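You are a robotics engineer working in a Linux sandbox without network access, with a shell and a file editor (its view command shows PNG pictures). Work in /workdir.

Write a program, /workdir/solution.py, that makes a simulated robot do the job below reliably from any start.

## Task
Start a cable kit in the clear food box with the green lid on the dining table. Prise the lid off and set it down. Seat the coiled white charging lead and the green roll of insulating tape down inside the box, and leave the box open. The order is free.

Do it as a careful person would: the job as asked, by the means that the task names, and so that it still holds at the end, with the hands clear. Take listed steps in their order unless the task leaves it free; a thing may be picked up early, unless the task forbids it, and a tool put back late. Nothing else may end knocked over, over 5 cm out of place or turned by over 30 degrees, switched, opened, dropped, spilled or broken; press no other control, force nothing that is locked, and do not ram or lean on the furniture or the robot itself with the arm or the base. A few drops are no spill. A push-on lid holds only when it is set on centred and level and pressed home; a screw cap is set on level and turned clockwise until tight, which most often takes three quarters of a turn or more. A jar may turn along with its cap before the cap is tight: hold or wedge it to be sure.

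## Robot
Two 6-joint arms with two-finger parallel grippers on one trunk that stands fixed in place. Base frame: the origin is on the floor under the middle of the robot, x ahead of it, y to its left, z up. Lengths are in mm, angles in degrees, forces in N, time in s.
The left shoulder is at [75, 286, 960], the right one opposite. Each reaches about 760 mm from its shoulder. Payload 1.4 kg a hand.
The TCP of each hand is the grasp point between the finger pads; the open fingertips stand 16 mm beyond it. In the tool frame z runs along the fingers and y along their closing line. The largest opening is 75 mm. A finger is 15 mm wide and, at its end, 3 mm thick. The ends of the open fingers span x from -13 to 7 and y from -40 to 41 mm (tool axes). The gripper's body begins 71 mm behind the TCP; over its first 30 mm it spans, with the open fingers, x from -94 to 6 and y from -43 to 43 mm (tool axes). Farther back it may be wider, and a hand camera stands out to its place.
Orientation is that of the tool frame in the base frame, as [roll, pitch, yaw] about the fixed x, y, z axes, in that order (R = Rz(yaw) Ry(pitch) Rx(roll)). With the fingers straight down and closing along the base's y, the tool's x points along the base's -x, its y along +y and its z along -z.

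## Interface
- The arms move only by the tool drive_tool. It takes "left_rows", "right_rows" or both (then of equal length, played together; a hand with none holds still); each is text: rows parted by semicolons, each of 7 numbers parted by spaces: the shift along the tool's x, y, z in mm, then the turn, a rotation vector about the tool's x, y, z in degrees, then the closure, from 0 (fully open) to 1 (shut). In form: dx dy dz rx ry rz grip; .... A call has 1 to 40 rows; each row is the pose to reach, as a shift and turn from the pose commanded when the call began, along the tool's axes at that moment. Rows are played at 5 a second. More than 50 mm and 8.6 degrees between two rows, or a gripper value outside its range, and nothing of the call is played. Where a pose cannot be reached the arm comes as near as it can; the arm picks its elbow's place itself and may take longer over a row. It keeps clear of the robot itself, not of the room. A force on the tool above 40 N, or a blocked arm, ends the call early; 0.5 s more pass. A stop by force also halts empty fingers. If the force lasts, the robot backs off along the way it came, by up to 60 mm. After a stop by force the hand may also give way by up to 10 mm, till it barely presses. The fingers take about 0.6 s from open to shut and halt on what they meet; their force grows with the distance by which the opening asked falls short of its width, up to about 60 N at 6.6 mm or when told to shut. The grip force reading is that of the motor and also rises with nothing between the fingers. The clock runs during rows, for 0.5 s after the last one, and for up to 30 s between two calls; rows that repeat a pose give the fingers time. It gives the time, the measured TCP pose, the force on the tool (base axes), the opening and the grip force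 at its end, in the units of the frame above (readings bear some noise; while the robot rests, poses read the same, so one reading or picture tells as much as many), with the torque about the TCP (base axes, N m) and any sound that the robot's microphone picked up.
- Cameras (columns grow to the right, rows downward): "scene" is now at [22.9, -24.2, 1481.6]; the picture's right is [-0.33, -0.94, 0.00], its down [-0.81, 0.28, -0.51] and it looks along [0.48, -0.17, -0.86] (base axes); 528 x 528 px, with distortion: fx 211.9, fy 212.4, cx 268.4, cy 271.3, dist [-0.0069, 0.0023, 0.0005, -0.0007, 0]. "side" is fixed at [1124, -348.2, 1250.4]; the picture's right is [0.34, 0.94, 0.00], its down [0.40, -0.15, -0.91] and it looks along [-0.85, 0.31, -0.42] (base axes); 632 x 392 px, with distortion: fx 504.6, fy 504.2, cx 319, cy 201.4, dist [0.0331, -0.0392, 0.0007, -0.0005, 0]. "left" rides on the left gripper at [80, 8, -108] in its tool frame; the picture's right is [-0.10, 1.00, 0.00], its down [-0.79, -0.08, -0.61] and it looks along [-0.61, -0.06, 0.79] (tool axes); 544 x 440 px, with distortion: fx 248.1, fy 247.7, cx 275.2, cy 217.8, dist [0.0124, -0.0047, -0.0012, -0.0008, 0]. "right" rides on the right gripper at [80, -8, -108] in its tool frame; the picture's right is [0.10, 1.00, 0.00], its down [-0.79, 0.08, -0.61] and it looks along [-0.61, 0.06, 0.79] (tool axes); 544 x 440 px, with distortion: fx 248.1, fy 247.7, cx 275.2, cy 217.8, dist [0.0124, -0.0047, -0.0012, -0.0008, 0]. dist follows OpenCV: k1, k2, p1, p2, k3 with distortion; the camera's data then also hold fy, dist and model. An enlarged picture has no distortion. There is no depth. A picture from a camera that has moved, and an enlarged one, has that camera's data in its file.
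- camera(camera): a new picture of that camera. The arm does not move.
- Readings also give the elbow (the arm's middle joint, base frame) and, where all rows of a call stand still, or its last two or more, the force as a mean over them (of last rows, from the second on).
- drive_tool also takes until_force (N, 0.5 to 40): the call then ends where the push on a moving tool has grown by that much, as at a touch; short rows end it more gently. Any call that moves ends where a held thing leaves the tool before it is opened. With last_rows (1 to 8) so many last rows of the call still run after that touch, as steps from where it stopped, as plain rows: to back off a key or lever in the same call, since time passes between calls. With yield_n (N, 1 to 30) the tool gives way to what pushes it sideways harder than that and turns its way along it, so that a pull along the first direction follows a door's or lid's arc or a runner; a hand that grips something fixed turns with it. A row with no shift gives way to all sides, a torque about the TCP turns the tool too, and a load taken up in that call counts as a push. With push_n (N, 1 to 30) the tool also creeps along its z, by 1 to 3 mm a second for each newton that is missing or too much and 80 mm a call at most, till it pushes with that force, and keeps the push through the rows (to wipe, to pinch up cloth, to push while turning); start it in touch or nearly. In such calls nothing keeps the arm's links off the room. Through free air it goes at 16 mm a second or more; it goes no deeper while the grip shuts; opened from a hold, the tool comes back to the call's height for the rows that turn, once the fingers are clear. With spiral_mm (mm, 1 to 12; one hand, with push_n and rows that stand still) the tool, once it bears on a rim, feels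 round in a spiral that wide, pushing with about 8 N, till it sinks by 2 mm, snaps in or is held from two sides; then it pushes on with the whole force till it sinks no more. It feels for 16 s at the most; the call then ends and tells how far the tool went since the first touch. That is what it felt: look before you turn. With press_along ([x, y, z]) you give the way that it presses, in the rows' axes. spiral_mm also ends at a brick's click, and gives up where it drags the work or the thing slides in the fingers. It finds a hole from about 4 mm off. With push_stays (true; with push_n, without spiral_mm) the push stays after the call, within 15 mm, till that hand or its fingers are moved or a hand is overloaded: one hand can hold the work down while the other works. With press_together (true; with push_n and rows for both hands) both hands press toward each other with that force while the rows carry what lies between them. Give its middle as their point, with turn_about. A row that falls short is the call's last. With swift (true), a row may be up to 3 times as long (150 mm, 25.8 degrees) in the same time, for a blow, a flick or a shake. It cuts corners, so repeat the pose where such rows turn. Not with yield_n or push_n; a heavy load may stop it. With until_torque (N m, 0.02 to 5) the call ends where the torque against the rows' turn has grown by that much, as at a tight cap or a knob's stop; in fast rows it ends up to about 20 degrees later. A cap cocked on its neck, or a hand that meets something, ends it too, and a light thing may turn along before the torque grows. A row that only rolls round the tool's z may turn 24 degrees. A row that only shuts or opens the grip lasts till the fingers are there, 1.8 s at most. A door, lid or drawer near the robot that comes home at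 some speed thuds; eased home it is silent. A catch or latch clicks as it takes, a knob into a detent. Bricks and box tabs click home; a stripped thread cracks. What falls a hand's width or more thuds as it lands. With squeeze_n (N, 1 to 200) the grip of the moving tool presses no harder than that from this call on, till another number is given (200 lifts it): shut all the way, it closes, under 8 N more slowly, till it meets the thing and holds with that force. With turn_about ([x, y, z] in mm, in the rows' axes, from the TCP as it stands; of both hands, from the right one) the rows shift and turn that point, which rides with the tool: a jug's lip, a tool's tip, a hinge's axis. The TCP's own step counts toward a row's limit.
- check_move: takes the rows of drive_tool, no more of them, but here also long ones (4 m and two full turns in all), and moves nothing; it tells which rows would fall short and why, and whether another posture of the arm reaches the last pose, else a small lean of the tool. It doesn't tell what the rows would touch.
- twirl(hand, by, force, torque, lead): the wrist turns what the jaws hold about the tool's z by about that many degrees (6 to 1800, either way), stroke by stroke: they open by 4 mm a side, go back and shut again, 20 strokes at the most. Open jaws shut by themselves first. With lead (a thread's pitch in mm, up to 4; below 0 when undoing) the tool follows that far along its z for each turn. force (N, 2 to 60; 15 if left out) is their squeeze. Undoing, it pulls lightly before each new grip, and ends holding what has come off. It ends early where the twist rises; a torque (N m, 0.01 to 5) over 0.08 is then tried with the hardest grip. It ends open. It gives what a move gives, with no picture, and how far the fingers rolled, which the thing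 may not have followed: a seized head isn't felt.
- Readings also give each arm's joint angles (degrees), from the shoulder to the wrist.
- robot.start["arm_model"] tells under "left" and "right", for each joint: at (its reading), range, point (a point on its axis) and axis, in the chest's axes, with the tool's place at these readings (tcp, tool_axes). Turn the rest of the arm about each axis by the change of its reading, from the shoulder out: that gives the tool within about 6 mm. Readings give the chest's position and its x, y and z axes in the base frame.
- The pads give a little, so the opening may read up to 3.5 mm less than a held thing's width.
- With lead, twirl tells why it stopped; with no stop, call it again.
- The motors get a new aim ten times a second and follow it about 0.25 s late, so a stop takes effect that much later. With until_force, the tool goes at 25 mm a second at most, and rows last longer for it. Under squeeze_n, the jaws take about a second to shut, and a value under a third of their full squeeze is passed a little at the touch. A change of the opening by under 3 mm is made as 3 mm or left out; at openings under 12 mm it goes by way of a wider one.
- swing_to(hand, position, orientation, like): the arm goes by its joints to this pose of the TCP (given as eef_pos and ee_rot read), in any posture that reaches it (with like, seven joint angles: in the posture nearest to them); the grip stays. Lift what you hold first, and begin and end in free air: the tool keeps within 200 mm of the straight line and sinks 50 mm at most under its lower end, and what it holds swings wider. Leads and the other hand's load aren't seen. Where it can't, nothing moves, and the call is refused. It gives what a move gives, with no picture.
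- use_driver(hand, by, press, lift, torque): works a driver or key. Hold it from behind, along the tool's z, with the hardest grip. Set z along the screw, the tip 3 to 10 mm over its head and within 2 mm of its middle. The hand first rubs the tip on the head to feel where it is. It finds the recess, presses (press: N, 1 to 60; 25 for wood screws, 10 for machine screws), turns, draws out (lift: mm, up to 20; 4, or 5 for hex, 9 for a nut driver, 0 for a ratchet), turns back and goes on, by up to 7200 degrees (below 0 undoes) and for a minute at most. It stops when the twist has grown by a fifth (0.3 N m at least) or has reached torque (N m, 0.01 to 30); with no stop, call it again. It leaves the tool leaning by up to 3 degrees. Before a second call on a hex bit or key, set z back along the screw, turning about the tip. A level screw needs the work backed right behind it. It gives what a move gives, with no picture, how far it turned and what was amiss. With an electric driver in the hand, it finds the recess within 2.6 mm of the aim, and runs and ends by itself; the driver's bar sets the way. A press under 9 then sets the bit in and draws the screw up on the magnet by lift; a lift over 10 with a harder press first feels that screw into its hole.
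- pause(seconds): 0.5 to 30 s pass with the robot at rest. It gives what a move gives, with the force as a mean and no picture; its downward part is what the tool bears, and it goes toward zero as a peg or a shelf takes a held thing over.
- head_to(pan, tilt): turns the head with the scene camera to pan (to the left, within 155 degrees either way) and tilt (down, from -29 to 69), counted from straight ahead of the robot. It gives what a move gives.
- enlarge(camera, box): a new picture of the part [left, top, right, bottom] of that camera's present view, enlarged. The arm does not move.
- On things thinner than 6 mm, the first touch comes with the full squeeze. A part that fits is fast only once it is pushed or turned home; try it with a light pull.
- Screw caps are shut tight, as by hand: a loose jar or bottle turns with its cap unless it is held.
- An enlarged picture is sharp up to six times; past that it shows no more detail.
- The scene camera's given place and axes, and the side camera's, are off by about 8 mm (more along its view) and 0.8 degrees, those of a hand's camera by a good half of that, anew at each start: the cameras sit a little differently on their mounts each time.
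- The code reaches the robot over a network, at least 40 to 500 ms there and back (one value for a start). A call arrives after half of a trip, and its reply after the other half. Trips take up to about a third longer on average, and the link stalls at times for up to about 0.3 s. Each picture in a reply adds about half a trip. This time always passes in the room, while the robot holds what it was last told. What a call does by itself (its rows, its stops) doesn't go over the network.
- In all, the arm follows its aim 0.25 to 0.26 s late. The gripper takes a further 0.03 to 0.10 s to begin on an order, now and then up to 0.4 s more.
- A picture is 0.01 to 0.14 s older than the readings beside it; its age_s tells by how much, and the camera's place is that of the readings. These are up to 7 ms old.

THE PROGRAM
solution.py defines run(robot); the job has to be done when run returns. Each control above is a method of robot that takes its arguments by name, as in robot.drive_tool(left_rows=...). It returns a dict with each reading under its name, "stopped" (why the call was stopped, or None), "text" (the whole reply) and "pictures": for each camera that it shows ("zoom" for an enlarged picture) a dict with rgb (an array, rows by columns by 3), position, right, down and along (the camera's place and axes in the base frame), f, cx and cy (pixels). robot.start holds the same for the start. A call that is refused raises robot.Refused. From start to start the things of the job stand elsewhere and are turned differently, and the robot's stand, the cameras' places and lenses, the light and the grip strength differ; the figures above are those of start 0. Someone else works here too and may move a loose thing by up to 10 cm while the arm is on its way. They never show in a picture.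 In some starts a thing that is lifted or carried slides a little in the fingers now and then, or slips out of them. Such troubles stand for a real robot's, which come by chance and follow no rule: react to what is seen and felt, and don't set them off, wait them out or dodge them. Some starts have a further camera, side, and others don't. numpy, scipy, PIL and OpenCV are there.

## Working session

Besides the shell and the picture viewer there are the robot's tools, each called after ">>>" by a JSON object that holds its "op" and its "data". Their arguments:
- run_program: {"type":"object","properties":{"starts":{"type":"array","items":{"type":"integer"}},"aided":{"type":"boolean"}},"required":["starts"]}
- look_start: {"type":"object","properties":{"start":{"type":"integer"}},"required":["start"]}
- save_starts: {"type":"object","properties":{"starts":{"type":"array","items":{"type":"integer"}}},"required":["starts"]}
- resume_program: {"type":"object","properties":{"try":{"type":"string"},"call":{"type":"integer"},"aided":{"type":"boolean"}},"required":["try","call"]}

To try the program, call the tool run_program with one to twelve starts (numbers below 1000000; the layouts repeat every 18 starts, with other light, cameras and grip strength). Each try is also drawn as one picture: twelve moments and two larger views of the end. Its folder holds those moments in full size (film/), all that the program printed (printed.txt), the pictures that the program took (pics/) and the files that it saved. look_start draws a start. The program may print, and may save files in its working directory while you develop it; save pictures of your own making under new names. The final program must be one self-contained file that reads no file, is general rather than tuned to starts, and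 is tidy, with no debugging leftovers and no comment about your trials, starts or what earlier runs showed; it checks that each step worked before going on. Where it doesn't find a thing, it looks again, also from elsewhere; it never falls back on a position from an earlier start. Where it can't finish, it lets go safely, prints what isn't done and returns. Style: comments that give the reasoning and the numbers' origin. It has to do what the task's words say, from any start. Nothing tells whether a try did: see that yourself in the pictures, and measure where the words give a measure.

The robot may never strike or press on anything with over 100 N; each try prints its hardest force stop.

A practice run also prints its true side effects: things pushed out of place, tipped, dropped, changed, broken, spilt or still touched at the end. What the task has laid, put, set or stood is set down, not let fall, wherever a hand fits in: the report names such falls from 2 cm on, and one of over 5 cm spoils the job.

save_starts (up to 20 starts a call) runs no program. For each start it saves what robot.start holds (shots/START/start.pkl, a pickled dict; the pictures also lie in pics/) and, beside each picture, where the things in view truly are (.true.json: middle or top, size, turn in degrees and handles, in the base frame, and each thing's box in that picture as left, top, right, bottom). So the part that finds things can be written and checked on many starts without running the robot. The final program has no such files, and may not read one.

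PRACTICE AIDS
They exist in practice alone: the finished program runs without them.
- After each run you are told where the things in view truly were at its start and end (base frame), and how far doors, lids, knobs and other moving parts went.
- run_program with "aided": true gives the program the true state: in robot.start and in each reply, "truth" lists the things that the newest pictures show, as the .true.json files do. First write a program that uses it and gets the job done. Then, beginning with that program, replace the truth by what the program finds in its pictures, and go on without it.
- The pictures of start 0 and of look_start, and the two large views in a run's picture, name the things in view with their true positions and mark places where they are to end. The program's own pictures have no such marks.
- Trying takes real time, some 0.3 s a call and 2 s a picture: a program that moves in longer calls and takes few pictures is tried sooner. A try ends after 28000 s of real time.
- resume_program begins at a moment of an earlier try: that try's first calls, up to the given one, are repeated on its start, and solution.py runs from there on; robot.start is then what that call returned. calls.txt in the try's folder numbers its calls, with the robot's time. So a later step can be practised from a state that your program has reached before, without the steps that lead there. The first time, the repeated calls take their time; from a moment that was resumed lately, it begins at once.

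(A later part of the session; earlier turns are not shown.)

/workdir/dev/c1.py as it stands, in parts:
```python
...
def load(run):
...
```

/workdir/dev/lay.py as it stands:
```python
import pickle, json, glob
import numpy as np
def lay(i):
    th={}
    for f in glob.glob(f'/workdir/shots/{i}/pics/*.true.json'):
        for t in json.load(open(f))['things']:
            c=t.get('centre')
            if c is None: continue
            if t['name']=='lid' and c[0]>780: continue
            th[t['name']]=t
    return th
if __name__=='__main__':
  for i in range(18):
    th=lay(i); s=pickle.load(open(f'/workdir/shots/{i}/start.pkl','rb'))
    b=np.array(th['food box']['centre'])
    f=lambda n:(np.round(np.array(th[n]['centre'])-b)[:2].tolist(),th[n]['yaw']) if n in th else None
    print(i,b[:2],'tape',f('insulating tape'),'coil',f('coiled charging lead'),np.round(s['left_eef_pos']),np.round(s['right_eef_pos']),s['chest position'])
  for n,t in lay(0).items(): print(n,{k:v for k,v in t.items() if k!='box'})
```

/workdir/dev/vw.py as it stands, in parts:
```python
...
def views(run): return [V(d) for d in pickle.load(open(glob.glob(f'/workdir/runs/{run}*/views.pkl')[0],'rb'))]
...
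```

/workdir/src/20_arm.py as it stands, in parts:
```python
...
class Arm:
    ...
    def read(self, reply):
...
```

```bash
cd /workdir/src; cat 30_vision.py 35_things.py
```

```text
# ---------------------------------------------------------------- pictures

FINE = 248.0  # a hand camera's focal length: misfits are counted in its pixels


class View:
    """A picture with its camera's place, which follows later changes of the calibration."""

    def __init__(self, body, picture, arm):
        self.body, self.arm, self.rgb, self.focal = body, arm, picture["rgb"], picture["f"]
        self.matrix = np.array([[picture["f"], 0, picture["cx"]],
                                [0, picture.get("fy", picture["f"]), picture["cy"]], [0, 0, 1.0]])
        self.distortion = np.array(picture.get("dist", [0] * 5), float)
        axes = np.array([picture["right"], picture["down"], picture["along"]], float).T
        self.given = np.array(picture["position"], float), Rotation.from_matrix(axes).as_matrix()
        if arm:
            self.q = arm.q.copy()
            self.on_tool = within(arm.reading, self.given[0]), arm.reading[1].T @ self.given[1]

    @property
    def pose(self):
        if self.arm:
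            return chain(self.arm.pose_at(self.q), (self.on_tool[0] + self.arm.mount, self.on_tool[1]))
        return chain(self.given, (self.body.head_error[:3], turn(self.body.head_error[3:])))

    def pixels(self, points):
        """Where points of the room show. Those beside or behind the camera land outside the picture."""
        local = within(self.pose, points)
        flat = np.clip(local[..., :2] / np.maximum(local[..., 2:], 1e-3), -2.5, 2.5).reshape(-1, 2)
        x, y = flat.T
        k1, k2, p1, p2, k3 = self.distortion[:5]
        r2 = np.minimum(x * x + y * y, 3.0)
        radial = 1 + r2 * (k1 + r2 * (k2 + r2 * k3))
        bent = np.c_[x * radial + 2 * p1 * x * y + p2 * (r2 + 2 * x * x),
                     y * radial + 2 * p2 * x * y + p1 * (r2 + 2 * y * y), np.ones_like(x)]
        return (bent @ self.matrix.T)[:, :2].reshape(local.shape[:-1] + (2,))

    def slopes(self, pixels):
        """The rays of pixels, as x / z and y / z in the camera's axes."""
        pixels = np.asarray(pixels, np.float64).reshape(-1, 1, 2)
        return cv2.undistortPoints(pixels, self.matrix, self.distortion).reshape(-1, 2)

    def shows(self, points, border=3):
        pixels = self.pixels(points)
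        return ((pixels >= border) & (pixels < np.array(self.rgb.shape[1::-1]) - border)).all(-1)

    def scale(self, point):
        """The pixels per mm at a point."""
        return self.focal / max(within(self.pose, point)[2], 50)

    def plan(self, picture, middle, reach, grain):
        """A picture of this view laid on the level plane through a point: its values, the points
        they belong to, and which of them are in view."""
        steps = np.arange(-reach, reach + grain / 2, grain)
        points = middle + np.stack([*np.meshgrid(steps, steps), np.zeros((len(steps),) * 2)], -1)
        values = cv2.remap(picture, self.pixels(points).astype(np.float32), None, cv2.INTER_LINEAR)
        return values, points, self.shows(points, 1)


def blobs(mask, least):
    """The connected parts of a mask with at least that many pixels, the largest first."""
    count, labels, stats, _ = cv2.connectedComponentsWithStats(mask.astype(np.uint8))
    order = 1 + np.argsort(-stats[1:, cv2.CC_STAT_AREA])
    return [labels == i for i in order if stats[i, cv2.CC_STAT_AREA] >= least]


def disc(radius):
    return cv2.getStructuringElement(cv2.MORPH_ELLIPSE, (2 * round(radius) + 1,) * 2)


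def greenness(rgb):
    """How far green outweighs both other colours. The 25 keeps the grain of dark parts from counting."""
    smooth = cv2.GaussianBlur(rgb.astype(np.float32), (0, 0), 0.7)
    return (smooth[..., 1] - np.maximum(smooth[..., 0], smooth[..., 2])) / (smooth[..., 1] + 25)


def paleness(rgb):
    """High for white, middling for the milky box, and low for wood, green and the dark hands."""
    smooth = cv2.GaussianBlur(rgb.astype(np.float32), (0, 0), 0.7)
    return smooth.min(2) / (smooth.max(2) + 100)


def strandedness(rgb, scale):
    """High where white strands and gaps take turns within a centimetre, and low on anything smooth.
    Unlike whiteness, this tells the lead from the milky box and from the gloss on the table."""
    smooth = cv2.GaussianBlur(rgb.astype(np.float32), (0, 0), 0.5)
    white, probe = smooth.min(2), disc(max(2, 5 * scale))
    high, low, brightest = (cv2.morphologyEx(picture, way, probe) for picture, way in (
        (white, cv2.MORPH_CLOSE), (white, cv2.MORPH_OPEN), (smooth.max(2), cv2.MORPH_CLOSE)))
    return np.minimum((high - low) / (high + 100) * (high / (brightest + 1)) ** 2, 0.25)


def green(rgb):
    return cv2.morphologyEx((greenness(rgb) > 0.07).astype(np.uint8), cv2.MORPH_OPEN, np.ones((3, 3)))


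def border_points(rgb, mask):
    """Points of a blob's outer border, set to a fraction of a pixel where the colour is half way.
    Stretches along something black are left out: there a finger hides the true border."""
    contours, _ = cv2.findContours(mask.astype(np.uint8), cv2.RETR_EXTERNAL, cv2.CHAIN_APPROX_NONE)
    points = max(contours, key=len)[:, 0].astype(float)
    smooth = ndimage.gaussian_filter1d(points, 2.5, axis=0, mode="wrap")
    along = np.roll(smooth, -1, 0) - np.roll(smooth, 1, 0)
    outward = along[:, ::-1] * [-1, 1] / (np.linalg.norm(along, axis=1, keepdims=True) + 1e-9)
    keep = ((points > 5) & (points < np.array(mask.shape[::-1]) - 6)).all(1)
    keep &= np.arange(len(points)) % max(2, len(points) // 200) == 0
    points, outward = points[keep], outward[keep]
    if not len(points):
        return points
    steps = np.arange(-3.5, 4.6, 0.5)
    across = (points[:, None] + steps[:, None] * outward[:, None]).astype(np.float32)
    colours = cv2.remap(rgb.astype(np.float32), across, None, cv2.INTER_LINEAR)
    inner, outer = colours[:, :3].mean(1, keepdims=True), colours[:, -3:].mean(1, keepdims=True)
    change = outer - inner
    outside = np.clip(((colours - inner) * change).sum(-1) / ((change ** 2).sum(-1) + 1e-6), 0, 1)
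    points = points + (steps[-1] + 0.25 - outside.sum(1, keepdims=True) * 0.5) * outward
    return points[outer[:, 0].max(1) > 75]


def outline_misfit(camera, points, slopes):
    """How far rays pass outside the outline of a convex thing, in pixels of a hand camera."""
    local = within(camera, points)
    local = local[local[:, 2] > 8]
    if len(local) < 20:
        return np.full(len(slopes), FINE)
    sides = ConvexHull(local[:, :2] / local[:, 2:], qhull_options="QJ").equations
    return (slopes @ sides[:, :2].T + sides[:, 2]).max(1) * FINE


def green_border(view, points):
    """The rays to the border of the green that lies nearest to where a thing is expected."""
    expected = np.zeros(view.rgb.shape[:2], np.uint8)
    cv2.fillConvexPoly(expected, cv2.convexHull(view.pixels(points).astype(np.int32)), 1)
    away = ndimage.distance_transform_edt(1 - expected)
    parts = blobs(green(view.rgb), max(40, expected.sum() / 30))[:5]
    far = [np.median(away[part]) for part in parts]
    border = [border_points(view.rgb, part) for part, d in zip(parts, far) if d < min(far) + 10]
    border = np.concatenate(border) if border else []
    return view.slopes(border) if len(border) >= 20 else None


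def robust_fit(misfit, spread, scales=(8, 3, 1, 0.4), x=np.zeros(6)):
    """The changes that make most misfits small, each change being expected within its spread.
    The misfits that count are narrowed down step by step, so that stray points drop out."""
    def residuals(x, scale):
        d = misfit(x)  # neighbours share their errors, so all together count as ten points
        return np.r_[np.sign(d) * scale * np.sqrt(np.log1p((d / scale) ** 2) * 10 / len(d)), x / spread]
    for scale in scales:
        x = least_squares(residuals, x, args=(scale * 2,), x_scale=spread, max_nfev=20).x
    return x


def fit_green(view, shape, guess, spread, pivot=None):
    """Fits a convex green thing to its outline, beginning at a guess; `spread` tells how far that
    may be off in shift and in turn about a pivot. Gives the pose and the rays that agree, or None."""
    slopes = green_border(view, placed(guess, shape))
    if slopes is None:
        return None
    camera, pivot = view.pose, guess[0] if pivot is None else pivot

    def moved(x):
        spin = turn(x[3:])
        return pivot + spin @ (guess[0] - pivot) + x[:3], spin @ guess[1]

    def misfit(x):
        return outline_misfit(camera, placed(moved(x), shape), slopes)

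    x = robust_fit(misfit, np.array(spread, float))
    agree = abs(misfit(x)) < max(0.4, min(1.2, 1.5 * FINE / view.focal))
    return (moved(x), slopes[agree]) if agree.sum() >= max(20, 0.4 * len(slopes)) else None


def lid_in_plan(view, middle, reach, height):
    """A rough pose of the lid, if a green patch of its size lies at that height near a point."""
    grain = 3.0
    colours, points, _ = view.plan(view.rgb, np.r_[middle[:2], height - 4], reach, grain)
    # A disc wider than the tape's wall fits into the lid alone, which parts the two where they meet.
    broad = cv2.morphologyEx(green(colours), cv2.MORPH_OPEN, disc(22 / grain))
    for part in blobs(broad, 0.5 * 4 * LID_A * LID_B / grain ** 2):
        (x, y), (a, b), angle = cv2.minAreaRect(points[part][:, :2].astype(np.float32))
        if a < b:
            a, b, angle = b, a, angle + 90
        if abs(a - 2 * LID_A) < 30 and abs(b - 2 * LID_B) < 30:
            return lying(x, y, height, wrapped(angle, 180))
    return None


# ---------------------------------------------------------------- the things

class Kind:
    """A thing whose outline from above is the curve |x/a|^power + |y/b|^power = 1. Its frame is at
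    the middle of its top. `shape` are points on its hull, `cue` tells it from the table, and `hole`
    is the part of its half sizes that shows the ground."""

    def __init__(self, name, a, b, height, power, cue, shape, hole=0.0):
        self.name, self.a, self.b, self.height, self.power = name, a, b, height, power
        self.cue, self.shape, self.hole = cue, np.concatenate(shape), hole

    def likeness(self, view, point):
        """How much each pixel of a view looks like the thing, if that lies near a point."""
        return self.cue(view.rgb, view.scale(point)) if self.cue is strandedness else self.cue(view.rgb)

    def outside(self, local):
        """About how far points in the thing's frame lie outside its outline, seen from above."""
        x, y = abs(local[..., 0]) + 1e-6, abs(local[..., 1]) + 1e-6
        size = ((x / self.a) ** self.power + (y / self.b) ** self.power) ** (1 / self.power)
        slope = np.hypot((x / self.a / size) ** (self.power - 1) / self.a,
                         (y / self.b / size) ** (self.power - 1) / self.b)
        return (size - 1) / slope

    def room(self, pose, points):
        """How near a set of points, or each of several, comes to the thing."""
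        local = within(pose, points)
        return np.maximum(self.outside(local), local[..., 2]).min(-1)


LID_KIND = Kind("lid", LID_A, LID_B, LID_THICK, SQUARENESS, greenness, [LID])
BOX = Kind("box", 88.0, 65.0, 69.0, SQUARENESS, paleness,
           [ring(88, 65, 0, SQUARENESS), ring(82, 59, -64, SQUARENESS), ring(79, 56, -69, SQUARENESS)])
TAPE = Kind("tape", 31.0, 31.0, 19.0, 2.0, greenness, [ring(31, 31, 0), ring(31, 31, -19)], 0.35)
COIL = Kind("lead", 47.0, 34.0, 22.0, 2.0, strandedness, [ring(47, 34, -2), ring(47, 34, -20)], 0.4)


def spot(view, kind, middle, reach, yaws=range(0, 180, 15)):
    """Rough poses of a thing whose top lies near a point, with their contrast, the likeliest first.
    Its outline is laid on the picture everywhere and compared with what is just outside, sector by
    sector. Two sectors of eight may be hidden; a patch of sun or a long edge fails in more."""
    camera, plane = view.pose[0], middle - UP * kind.height / 2
    grain, band = (4.0, 12) if kind is BOX else (np.clip(length(plane - camera) / view.focal, 2, 3), 8)
    picture, points, shown = view.plan(kind.likeness(view, plane), plane, reach + 1.6 * kind.a, grain)
    picture[~shown] = np.median(picture[shown]) if shown.any() else 0
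    half = int((kind.a + band + kind.height) / grain)
    rows, columns = np.mgrid[-half:half + 1, -half:half + 1]
    sectors = (np.arctan2(rows, columns) / np.pi * 4).round().astype(int) % 8

    def mean_over(mask):
        return cv2.filter2D(picture.astype(np.float32), -1, (mask / max(mask.sum(), 1)).astype(np.float32))

    yaws = [0] if kind.a == kind.b else list(yaws)
    scores = []
    for yaw in yaws:
        sight = placed(lying(*middle, yaw), kind.shape) - camera
        shadow = camera + sight * (plane - camera)[2] / sight[:, 2:] - plane
        inside = np.zeros(sectors.shape, np.uint8)
        cv2.fillConvexPoly(inside, cv2.convexHull((shadow[:, :2] / grain + half).round().astype(np.int32)), 1)
        depth = (ndimage.distance_transform_edt(inside) - ndimage.distance_transform_edt(1 - inside)) * grain
        hole = mean_over(depth > depth.max() - kind.hole * kind.b) if kind.hole else -np.inf
        contrasts = [mean_over((sectors == i) & (depth > 0) & (depth <= band))
                     - np.maximum(mean_over((sectors == i) & (depth < 0) & (depth >= -band)), hole)
                     for i in range(8)]
        scores.append(np.sort(contrasts, 0)[2:5].mean(0))
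    best = np.where(abs(points - plane).max(2) <= reach, np.max(scores, 0), -1)
    peaks = np.argwhere((best == ndimage.maximum_filter(best, int(kind.b / grain))) & (best > 0.015))
    found = [(best[i, j], lying(*points[i, j, :2], middle[2], yaws[np.argmax(np.array(scores)[:, i, j])]))
             for i, j in sorted(peaks, key=lambda peak: -best[tuple(peak)])[:4]]
    return found


def edges_near(view, picture, points, reach):
    """Looks across the outline of points for the outermost place where a picture's value falls steeply.
    Gives the rays to these places, and at how many places the outline is in view."""
    corners = cv2.convexHull(view.pixels(points).astype(np.float32))[:, 0].astype(float)
    corners = np.r_[corners, corners[:1]]
    run = np.r_[0, np.cumsum(np.linalg.norm(np.diff(corners, axis=0), axis=1))]
    outline = np.stack([np.interp(np.arange(120) * run[-1] / 120, run, c) for c in corners.T], 1)
    along = np.roll(outline, -1, 0) - np.roll(outline, 1, 0)
    outward = along[:, ::-1] * [1, -1] / (np.linalg.norm(along, axis=1, keepdims=True) + 1e-9)
    scale = view.scale(points.mean(0))
    steps = np.arange(-reach * scale - 3, reach * scale + 3, 0.25)
    across = outline[:, None] + steps[:, None] * outward[:, None]
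    seen = ((across >= 0) & (across < np.array(picture.shape[::-1]) - 1)).all((1, 2))
    values = cv2.remap(picture, across.astype(np.float32), None, cv2.INTER_LINEAR)
    fall = -ndimage.gaussian_filter1d(values, 4, axis=1, order=1, mode="nearest")
    steep = (fall == ndimage.maximum_filter1d(fall, 9, axis=1)) & (fall > 0.5 * fall.max(1, keepdims=True))
    steep &= fall > 0.0015  # per quarter pixel; the wood's own figure stays below this
    last = len(steps) - 1 - np.argmax(steep[:, ::-1], 1)
    edges = across[np.arange(len(across)), last][seen & steep.any(1)]
    return (view.slopes(edges) if len(edges) else edges), seen.sum()


def fit_edges(view, kind, guess, spread, reach=10):
    """Fits a thing to its edges, beginning at a guess; `spread` tells how far that may be off in
    shift and turn. Gives the pose and the part of its outline that agrees."""
    camera, picture, share = view.pose, kind.likeness(view, guess[0]), 0.0
    scale = FINE / length(guess[0] - camera[0])  # of misfits, per mm

    def moved(x):
        return guess[0] + x[:3], turn(x[3:]) @ guess[1]

    def misfit(x):
        return outline_misfit(camera, placed(moved(x), kind.shape), slopes) / scale

    x = np.zeros(6)
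    for width in (reach, 5):
        slopes, seen = edges_near(view, picture, placed(moved(x), kind.shape), width)
        if len(slopes) < 25:
            return guess, 0.0
        x = robust_fit(misfit, np.array(spread, float), (width / 3, 0.8), x)
        share = (abs(misfit(x)) < 2.2).sum() / max(seen, 70)
    return moved(x), share


def locate(view, kind, middle, reach, yaws=range(0, 180, 15)):
    """The level pose of a thing whose top lies near a point, or None if it does not show there."""
    # The head is too far off to judge a small thing's height, which is known anyway.
    spread = [8, 8, 4, 1.5, 1.5, 10] if view.arm else [8, 8, 0.5, 0.3, 0.3, 10]
    for contrast, rough in spot(view, kind, middle, reach, yaws)[:2]:
        pose, share = fit_edges(view, kind, rough, spread)
        if contrast > 0.06 and share > 0.45:  # a thing in the milky box still gives 0.09 and 0.6
            return lying(*pose[0], yaw_of(pose))
    return None
```

```bash
cd /workdir/src; cat 40_calibration.py 45_room.py; cat ../dev/r15.py ../dev/s6.py ../dev/vw.py; python3 ../dev/lay.py
```

```text
# ---------------------------------------------------------------- calibration

# The corner of a fingertip that its camera sees as the finger's apex, with the hand wide open.
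APEX = np.array([4.0, 39.0, 16.0])
FINGER_BOX = [170, 120, 380, 290]  # the part of a hand's picture that holds both tips
# The looks at the lid: how far beside its middle they aim, and their heading, slope, distance and
# roll. They span the postures of the job, and keep the two hands 7 cm apart.
STANCES = ((35, 65, 28, 380, 0), (35, 55, 25, 290, 50), (35, 88, 38, 250, 0), (35, 55, 42, 340, 20),
           (60, 35, 45, 370, -15), (100, 8, 42, 280, 0))
WORK_MIDDLE = np.array([550.0, 0.0, 0.0])  # the middle of what both arms reach on a table


def finger_apexes(wide, shut, expected):
    """The pixels of the fingertips, from what changes between a wide and a shut hand."""
    a, b = (np.log(cv2.GaussianBlur(view.rgb.astype(np.float32), (0, 0), 1) + 20) for view in (wide, shut))
    # The exposure changes too: it is read off the background above the tips, where not burnt out.
    background = np.maximum(a, b).max(2) < np.log(250)
    background[len(background) * 2 // 3:] = False
    exposure = np.median((a - b)[background], axis=0) if background.any() else 0
    changed = (np.linalg.norm(a - b - exposure, axis=2) > 0.45).astype(np.uint8)
    changed = cv2.morphologyEx(changed, cv2.MORPH_OPEN, np.ones((3, 3)))
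    zoom, apexes = wide.focal / FINE, []
    for u, v in expected:
        left, top = int(max(u - 28 * zoom, 0)), int(max(v - 30 * zoom, 0))
        parts = blobs(changed[top:int(v + 30 * zoom), left:int(u + 28 * zoom)], 30)
        if not parts:
            return None
        rows, columns = np.nonzero(parts[0])
        apexes.append([left + columns[rows < rows.min() + 2 * zoom].mean(), top + rows.min()])
    return np.array(apexes)


def calibrate_mounts(body, arms):
    """Finds where each hand's camera truly sits from how it sees its own fingertips.
    Gives the arms for which the tips did not show clearly."""
    body.grip({arm: WIDEST for arm in arms})
    wide = {arm: body.look(arm, FINGER_BOX) for arm in arms}
    body.grip({arm: 0 for arm in arms})
    unsure = []
    for arm in arms:
        shut = body.look(arm, FINGER_BOX)
        tips = placed(arm.pose, APEX * [[1, -1, 1], [1, 0, 1], [1, 1, 1]])
        arm.mount = np.zeros(3)
        found = finger_apexes(wide[arm], shut, shut.pixels(tips))
        if found is not None:
            fit = least_squares(lambda d: (shut.pixels(tips - arm.pose[1] @ d) - found).ravel(), np.zeros(3))
            # The stated error is about 5 mm, and a good fit misses by a pixel of the whole picture.
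            if length(fit.x) < 22 and abs(fit.fun).max() < 1.5 * shut.focal / FINE:
                arm.mount = fit.x
                continue
        unsure.append(arm)
    body.grip({arm: WIDEST for arm in arms})
    return unsure


def viewing(arm, point, heading, slope, distance, roll=0):
    """The pose that shows a point to a hand's camera from that direction and distance, in the open
    part of the picture: 17 degrees from the tool's z, between the picture's edge and the fingers."""
    sight = aim(heading, slope, roll)
    axes = sight @ turn([0, 17, 0])
    return point - distance * sight[:, 2] - axes @ [80, 8 * arm.sign, -108], axes


def stand_back(body, arms=None):
    """Takes hands up and out to the sides, where they hide none of the table from the head."""
    arms = arms or body.arms
    height = body.table + 230
    low = {arm: (np.r_[arm.pose[0][:2], height - 60], arm.pose[1]) for arm in arms
           if arm.pose[0][2] < height - 80}
    if low:
        body.go(low)
    body.go({arm: (np.array([340, 410 * arm.sign, height]), aim(-30 * arm.sign, 55)) for arm in arms}, 40)


def find_lid(body, whole, heights):
    """The level lid as the head sees it, its top at one of these heights: pose, rays and view."""
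    rough = lid_in_plan(whole, WORK_MIDDLE, 520, np.mean(heights))
    if rough is None:
        return None
    view = body.look_closely(whole, rough[0], 130)
    # The distance is free in the fit, as the camera's place is least sure along its view.
    fit = fit_green(view, LID, rough, [30, 30, 30, 0.5, 0.5, 10])
    if fit is None:
        return None
    camera, (middle, _), rays = view.pose[0], *fit
    height = min(heights, key=lambda height: abs(height - middle[2]))
    middle = camera + (middle - camera) * (height - camera[2]) / (middle - camera)[2]
    return lying(*middle, yaw_of(fit[0])), rays, view


def adjust(body, lid, sightings):
    """Finds the joints' offsets, the head camera's error and the lid's true place together, so that
    all sightings of the level lid agree. Gives the lid and the worst sighting's misfit."""
    def apply(x):
        body.left.offset, body.right.offset, body.head_error = x[:6], x[6:12], x[12:18]
        return lying(*(lid[0] + x[18:21]), yaw_of(lid) + x[21])

    def misfits(x):
        points = placed(apply(x), LID)
        return [outline_misfit(view.pose, points, rays[::3]) for view, rays in sightings]

    # The stated errors: some degrees at the wrists, 8 mm and 0.8 degrees for the head's camera.
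    spread = np.array([1.5, 1.5, 1.5, 3, 3, 3] * 2 + [8, 8, 20] + [0.8] * 3 + [25, 25, 4, 3])
    # The joints' play moves whole outlines by a pixel or two, so each counts as a few points only.
    weights = [(0.5 if view.arm else 4.0) * np.sqrt(30 / len(rays)) for view, rays in sightings]
    fit = least_squares(lambda x: np.concatenate([w * d for w, d in zip(weights, misfits(x))] + [x / spread]),
                        np.zeros(22), x_scale=spread, max_nfev=25)
    worst = max(np.sqrt(np.mean(d ** 2)) for d in misfits(fit.x))
    return apply(fit.x), worst


def calibrate(body):
    """Each hand looks at the shut lid from several sides. Gives the lid's pose."""
    unsure = calibrate_mounts(body, body.arms)
    stand_back(body)
    for pitch in (85, 35):  # other backgrounds for the fingertips; failing these, the given place does
        if unsure:
            body.go({arm: (arm.pose[0], aim(-30 * arm.sign, pitch)) for arm in unsure})
            unsure = calibrate_mounts(body, unsure)
            stand_back(body)
    for _ in range(3):
        seen = find_lid(body, body.look(), [body.table + SHUT_HEIGHT])
        if seen is None:
            raise Trouble("the green lid is nowhere to be seen")
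        lid, rays, view = seen
        sightings = [(view, rays)]
        for aside, heading, slope, distance, roll in STANCES:
            body.go({arm: viewing(arm, lid[0] + [0, aside * arm.sign, 0], -heading * arm.sign, slope,
                                  distance, -roll * arm.sign) for arm in body.arms}, 40)
            for arm in body.arms:
                view = body.look(arm)
                fit = fit_green(view, LID, lid, [15] * 3 + [5] * 3, arm.pose[0])
                if fit:
                    sightings.append((view, fit[1]))
        lid, worst = adjust(body, lid, sightings)
        stand_back(body)
        # Outlines that cannot be made to agree mean that the box was moved in between.
        if worst < 4 and all(sum(view.arm is arm for view, _ in sightings) >= 4 for arm in body.arms):
            body.table = lid[0][2] - SHUT_HEIGHT
            return lid
        body.left.offset = body.right.offset = body.head_error = np.zeros(6)
    raise Trouble("the hands' cameras do not agree on where the lid is")


# ---------------------------------------------------------------- room for the hands

def finger_points(gap):
    """Points on the fingers in tool axes. From a tip of 14 by 3 mm, a finger grows wider toward -x
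    and thicker; the sizes are from pictures of the hands."""
    points = []
    for z in np.arange(16, -63, -6.0):
        edge = np.interp(-z, [-16, 15, 40, 48], [-7, -34, -62, -90])
        thick = np.interp(-z, [-16, 14, 64], [3, 7, 22])
        points += [(x, y * side, z) for x in np.linspace(edge, 7, 6)
                   for y in (gap / 2, gap / 2 + thick) for side in (1, -1)]
    return np.array(points)


def palm_points(arm):
    """Points on the rest of a hand in tool axes: the fingers' rail, the wrist and the camera."""
    rail = list(itertools.product(np.linspace(-94, 6, 8), np.linspace(-43, 43, 7), (-71, -86, -101)))
    wrist = [ring(33, 33, z, count=12) + [-44, 0, 0] for z in (-115, -140, -170, -200)]
    camera = np.array(list(itertools.product((-14, 0, 14), repeat=3))) + [80, 8 * arm.sign, -118]
    return np.concatenate([rail, *wrist, camera])


def hand_points(arm, gap):
    return np.r_[finger_points(gap), palm_points(arm)]


def room_for(points, things):
    """How near points come to any of the things, which are given as {kind: pose}."""
    return min([kind.room(pose, points) for kind, pose in things.items()], default=np.inf)


def room_inside(box, points):
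    """How near each set of points comes to the wall of the open box, on their way straight down."""
    local = within(box, points)
    out, depth = BOX.outside(local), -local[..., 2]
    # The wall is 2 mm thick and leans inward by 6 mm on its way down. A part of the hand may also
    # stay above the rim, or go down well outside.
    return np.max([-out - 2 - 0.09 * depth, -depth, out - 20], 0).min(-1)


exec(open('/workdir/dev/r11.py').read().split("if __name__")[0])
# r15.py RUN first last cols : views with fits drawn
K={k.name:k for k in (COIL,TAPE,BOX,LID_KIND)}
fits=pickle.load(open(glob.glob(f'/workdir/runs/{sys.argv[1]}*/scenes.pkl')[0],'rb'))[1]
ims=[]
sel=set()
for a in sys.argv[3:]:
    r=[int(x) for x in a.split('-')]; sel|=set(range(r[0],r[-1]+1))
for v in views(sys.argv[1]):
    if v.n in sel and (v.box is not None or v.arm):
        im=v.rgb.copy()
        for n,k,g,p,s in fits:
            if n==v.n: im=draw(v,K[k],p,im,(255,0,0) if s>.55 else (0,0,255))
        ims.append(label(im,f'{v.n} {v.tag}'))
show('t',ims,int(sys.argv[2]),480)
exec(open('/workdir/dev/r11.py').read().split("if __name__")[0])
r=sys.argv[1]; a,b=int(sys.argv[2]),int(sys.argv[3]); ims=[]
for v in views(r):
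    if a<=v.n<=b:
        t=v.truth
        print(v.n,v.tag,v.arm,v.d['hand'][0] if v.arm else '',v.d['gap'],*[f"{k[:4]} {t[k]['centre']} y{t[k]['yaw']} t{t[k]['tilt']}" for k in ('food box','lid')] if t else '')
        ims.append(label(v.rgb.copy(),v.n))
show('t',ims,4,480)
exec(open('/workdir/dev/off.py').read())
class V(View):
    def __init__(s,d):
        s.__dict__.update(d=d,rgb=cv2.imdecode(d['rgb'],1),matrix=d['matrix'],distortion=d['dist'],focal=d['matrix'][0,0],arm=d['side'],n=d['n'],truth=d['truth'],tag=d['tag'],table=d['table'],box=d['box'])
    @property
    def pose(s): return s.d['pose']
def views(run): return [V(d) for d in pickle.load(open(glob.glob(f'/workdir/runs/{run}*/views.pkl')[0],'rb'))]
def show(name,ims,cols,w=None):
    if w: ims=[cv2.resize(i,(w,int(i.shape[0]*w/i.shape[1])),interpolation=cv2.INTER_AREA) for i in ims]
    H=max(i.shape[0] for i in ims); W=max(i.shape[1] for i in ims)
    ims=[np.pad(i if i.ndim==3 else np.dstack([i]*3),((0,H-i.shape[0]),(0,W-i.shape[1]),(0,0))) for i in ims]; ims+=[ims[0]*0]*(-len(ims)%cols)
    cv2.imwrite(f'/workdir/pics/{name}.png',np.vstack([np.hstack(ims[i:i+cols]) for i in range(0,len(ims),cols)])[...,::-1])
def label(im,t):
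    im=np.ascontiguousarray(im); cv2.putText(im,str(t),(3,16),0,.55,(255,0,255),2); return im
0 [530. -50.] tape ([0.0, 157.0], -125.0) coil ([-6.0, -269.0], -144.0) [ 264.   66. 1021.] [ 296. -161. 1024.] [-0.0, -0.1, 960.1]
1 [530.   0.] tape ([33.0, 191.0], -39.0) coil ([59.0, -289.0], 52.0) [ 253.  101. 1021.] [ 303. -142. 1021.] [-0.0, 0.1, 960.0]
2 [480. -50.] tape ([88.0, 214.0], 135.0) coil ([114.0, -241.0], 135.0) [ 265.   66. 1022.] [ 303. -141. 1020.] [-0.1, 0.1, 960.1]
3 [530. -50.] tape ([49.0, 126.0], 140.0) coil ([-59.0, -231.0], -86.0) [ 266.   65. 1021.] [ 295. -156. 1020.] [-0.1, -0.0, 960.0]
4 [530.  50.] tape ([-30.0, 202.0], -52.0) coil ([117.0, -281.0], -40.0) [ 287.  173. 1020.] [ 259.  -88. 1021.] [0.0, -0.3, 960.1]
5 [530.  50.] tape ([-25.0, 149.0], 36.0) coil ([-18.0, -132.0], 33.0) [ 301.  141. 1021.] [ 258.  -87. 1021.] [-0.1, 0.1, 960.0]
6 [530.  50.] tape ([-48.0, 137.0], -99.0) coil ([4.0, -151.0], 180.0) [ 287.  172. 1021.] [ 260.  -81. 1021.] [-0.2, -0.1, 960.0]
7 [480.  50.] tape ([21.0, 241.0], 7.0) coil ([60.0, -181.0], 87.0) [ 273.  192. 1020.] [ 263.  -70. 1020.] [-0.0, 0.1, 959.9]
8 [480. -50.] tape ([12.0, 189.0], -121.0) coil ([111.0, -157.0], -133.0) [ 258.   90. 1021.] [ 284. -176. 1021.] [-0.1, 0.1, 960.0]
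9 [480.  50.] tape ([-62.0, 296.0], -42.0) coil ([134.0, -207.0], -96.0) [ 298.  151. 1021.] [ 262.  -75. 1021.] [-0.1, -0.1, 959.9]
10 [530.   0.] tape ([-76.0, 127.0], -132.0) coil ([-51.0, -248.0], -130.0) [ 257.   93. 1021.] [ 254. -102. 1020.] [-0.0, 0.1, 959.9]
11 [480.   0.] tape ([-95.0, 220.0], 174.0) coil ([-31.0, -195.0], 92.0) [ 247.  111. 1022.] [ 255.  -98. 1020.] [0.2, -0.1, 959.8]
12 [530. -50.] tape ([92.0, 156.0], 129.0) coil ([-85.0, -182.0], -52.0) [ 254.  102. 1020.] [ 288. -168. 1020.] [-0.1, 0.2, 959.8]
13 [530. -50.] tape ([35.0, 221.0], -175.0) coil ([76.0, -129.0], -2.0) [ 251.  111. 1020.] [ 299. -148. 1020.] [-0.0, 0.1, 960.0]
14 [480.  50.] tape ([-88.0, 150.0], 81.0) coil ([65.0, -156.0], 52.0) [ 282.  180. 1020.] [ 264.  -67. 1021.] [-0.2, 0.0, 960.1]
15 [580. -50.] tape ([51.0, 142.0], 151.0) coil ([90.0, -206.0], -110.0) [ 260.   78. 1021.] [ 249. -109. 1021.] [0.0, 0.1, 960.1]
16 [580. -50.] tape ([89.0, 172.0], 103.0) coil ([11.0, -311.0], 162.0) [ 267.   61. 1021.] [ 276. -188. 1020.] [0.1, 0.0, 959.9]
17 [530.   0.] tape ([-7.0, 185.0], -114.0) coil ([169.0, -151.0], 129.0) [ 303.  138. 1021.] [ 253.  -99. 1020.] [-0.0, -0.0, 960.1]
food box {'name': 'food box', 'centre': [530.0, -50.0, 795.0], 'size': [176.0, 130.0, 69.0], 'yaw': 0.0, 'tilt': 0, 'foot_top_z': [760.0, 829.0]}
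coiled charging lead {'name': 'coiled charging lead', 'centre': [524.0, -319.0, 771.0], 'size': [68.0, 65.0, 22.0], 'yaw': -144.0, 'tilt': 0, 'foot_top_z': [760.0, 782.0]}
insulating tape {'name': 'insulating tape', 'centre': [530.0, 107.0, 769.0], 'size': [62.0, 62.0, 19.0], 'yaw': -125.0, 'tilt': 0, 'foot_top_z': [760.0, 779.0]}
lid {'name': 'lid', 'centre': [530.0, -50.0, 828.0], 'size': [187.0, 138.0, 10.0], 'yaw': 0.0, 'tilt': 0, 'foot_top_z': [823.0, 833.0]}
```

```bash
cd /workdir/runs; ls | tail -8; cat 056_start5/printed.txt | cut -c1-220; ls 056_start5
```

```text
054_start21
054_start23
054_start5
055_start23
056_start0
056_start15
056_start17
056_start5
box [530, 50, 795] y0 t0 | lid [530, 50, 828] y0 t0 | coil [512, -82, 771] y33 t0 | tape [505, 199, 769] y36 t0
adjust 13 [532.3  44.1 835.8] -0.4 worst 2.05 [-1.9  0.1 -0.1  0.8 -5.   1.8] [-0.9  0.7 -0.3  3.2  1.1  1.3] [0.6 2.1 6.  0.2 0.6 0.1] [-6.6  2.6  6. ] [-8.9  0.2  3.8] 1.2s
[34] SEEN lid [532  44 836] -0 box [532  44 832] -0 lead [514 -87 785] -67 tape [509 194 782] 0
>> [34] slide  tape [544. 194. 782.] left -15 68
<< [50] slide  
[56] SEEN lid [532  44 836] -0 box [532  44 832] -0 lead [514 -87 785] -67 tape [537 192 782] -0
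>> [56] prise  ([532.  44. 836.] ) left (51 19)
[79] l [476.4 117.9 820.1] F[ 0 15  2] g24 ; r [513.  -31.4 819.6] F[  0 -14   3] g66  pop box [531, 52, 797] y4 t2 | lid [531, 51, 832] y3 t3
<< [82] prise 1 
[88] SEEN lid [531  45 836] 3 box [531  45 832] 3 lead [514 -87 785] -67 tape [537 192 782] -0
>> [88] take_lid_off 
<< [115] take_lid_off  
[122] SEEN lid [722 160 772] 29 box [529  40 832] 4 lead [514 -87 785] -67 tape [537 192 782] -0
>> [122] pack  lead (30 right [548.  50. 789.] [564.  51. 789.] 75 52 0) 113 52
Looking again: the lead is not where it was seen.
[136] SEEN lid [722 160 772] 29 box [529  40 832] 4 lead [514 -87 785] -68 tape [537 192 782] -0
>> [136] pack  lead (30 right [548.  50. 789.] [564.  51. 789.] 75 52 0) 112 52
Looking again: the lead does not pass the box's rim.
[178] SEEN lid [722 160 772] 29 box [529  40 832] 4 lead [513 -85 785] -67 tape [537 192 782] -0
>> [178] pack  lead (30 right [548.  50. 789.] [564.  51. 789.] 75 52 0) 113 52
Looking again: the lead is not where it was seen.
[192] SEEN lid [722 160 772] 29 box [529  40 832] 4 lead [513 -86 785] -66 tape [537 192 782] -0
>> [192] pack  lead (30 right [548.  50. 789.] [564.  51. 789.] 75 52 0) 114 52
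Looking again: the lead is not where it was seen.
[206] SEEN lid [722 160 772] 29 box [529  40 832] 4 lead [513 -86 785] -66 tape [537 192 782] -0
>> [206] pack  lead (30 right [548.  50. 789.] [564.  51. 789.] 75 52 0) 114 52
Looking again: the lead is not where it was seen.
[220] SEEN lid [722 160 772] 29 box [529  40 832] 4 lead [513 -86 785] -66 tape [537 192 782] -0
>> [220] pack  lead (30 right [548.  50. 789.] [564.  51. 789.] 75 52 0) 114 52
Looking again: the lead is not where it was seen.
[234] SEEN lid [722 160 772] 29 box [529  40 832] 4 lead [513 -86 785] -66 tape [537 192 782] -0
>> [234] pack  lead (30 right [548.  50. 789.] [564.  51. 789.] 75 52 0) 114 52
<< [266] pack  
[273] SEEN lid [722 160 772] 29 box [535  37 832] 5 lead [565  51 789] 77 tape [537 192 782] -0
>> [273] pack  tape (35 left [496.  18. 786.] [489.   9. 786.] -15 68 -22) -15 68
<< [305] pack  
[312] SEEN lid [722 160 772] 29 box [531  36 832] 4 lead [561  49 789] 73 tape [485  17 786] -0
The lid is off, and the lead and the tape lie in the open box.
calls.txt
film
film.png
pics
printed.txt
scenes.pkl
solution.py
state.pkl
views.pkl
```

```bash
cd /workdir; python3 dev/r15.py 056_start5 4 123-130 137-170 179-186; python3 - <<'E'
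import pickle,numpy as np
np.set_printoptions(precision=1,suppress=True,linewidth=170)
import sys
sys.argv=['x']
exec(open('/workdir/dev/r11.py').read().split("if __name__")[0])
fits=pickle.load(open('/workdir/runs/056_start5/scenes.pkl','rb'))[1]
vs={v.n:v for v in views('056_start5')}
for n,k,g,p,s in fits:
    if 122<n<270 and vs[n].arm: print(n,k,g[0],p[0],round(s,2),vs[n].d['hand'][0], vs[n].truth['coiled charging lead']['centre'])
E
```

```text
126 lead [504.9 -82.4 784.8] [505.5 -84.5 785.1] 0.78 [526.9 -89.1 852.3] [512.0, -82.0, 771.0]
129 lead [506.3 -97.7 785.1] [501.9 -85.3 782.4] 0.76 [473.6 -99.1 814.3] [512.0, -82.0, 771.0]
140 lead [504.8 -84.3 784.8] [504.5 -85.1 784.3] 0.74 [517.4 -91.1 847.8] [512.0, -82.0, 771.0]
143 lead [501.3 -86.3 784.3] [501.2 -84.5 781.8] 0.81 [483.6 -97.7 816.9] [512.0, -82.0, 771.0]
145 lead [502.  -83.7 781.8] [502.  -85.  782.6] 0.79 [503.8 -89.  809.3] [512.0, -82.0, 771.0]
152 lead [496.7 -86.4 793. ] [496.8 -86.8 793. ] 0.82 [500.2 -90.7 798.4] [508.0, -83.0, 782.0]
155 lead [549.1  49.5 881.6] [550.4  50.5 883.3] 0.74 [549.4  44.3 887. ] [548.0, 48.0, 869.0]
182 lead [503.7 -82.6 784.8] [504.4 -84.8 784.5] 0.8 [516.7 -89.8 850.7] [511.0, -80.0, 771.0]
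185 lead [503.2 -92.  784.5] [501.  -83.1 782.1] 0.82 [482.1 -97.6 816.6] [511.0, -80.0, 771.0]
196 lead [503.7 -80.8 784.8] [504.7 -83.1 785. ] 0.81 [526.1 -87.3 858.1] [511.0, -80.0, 771.0]
199 lead [501.5 -90.3 785. ] [500.7 -83.1 782.5] 0.81 [477.4 -97.5 814.9] [511.0, -80.0, 771.0]
210 lead [503.7 -82.8 784.8] [505.1 -84.5 785.3] 0.75 [527.5 -88.  849.3] [511.0, -80.0, 771.0]
213 lead [503.9 -93.7 785.3] [500.7 -83.3 782.2] 0.81 [476.6 -99.5 818.7] [511.0, -80.0, 771.0]
224 lead [503.7 -80.8 784.8] [504.8 -82.8 785.4] 0.76 [529.2 -85.7 849.7] [511.0, -80.0, 771.0]
227 lead [503.6 -96.  785.4] [500.4 -83.8 781.8] 0.76 [475.6 -96.7 823. ] [511.0, -80.0, 771.0]
238 lead [503.7 -80.8 784.8] [504.9 -82.3 785.8] 0.77 [527.2 -87.  848.3] [511.0, -80.0, 771.0]
241 lead [503.7 -85.5 785.8] [500.9 -83.5 781.7] 0.78 [482.5 -94.6 824.4] [511.0, -80.0, 771.0]
244 lead [499.7 -82.7 781.7] [499.5 -82.8 782.3] 0.82 [501.7 -87.6 808.3] [511.0, -80.0, 771.0]
251 lead [495.8 -84.6 794.3] [494.8 -85.9 793.8] 0.87 [498.7 -89.3 799.7] [506.0, -82.0, 782.0]
254 lead [546.9  49.1 877.1] [548.1  48.  877. ] 0.76 [547.7  44.1 883. ] [547.0, 48.0, 862.0]
```

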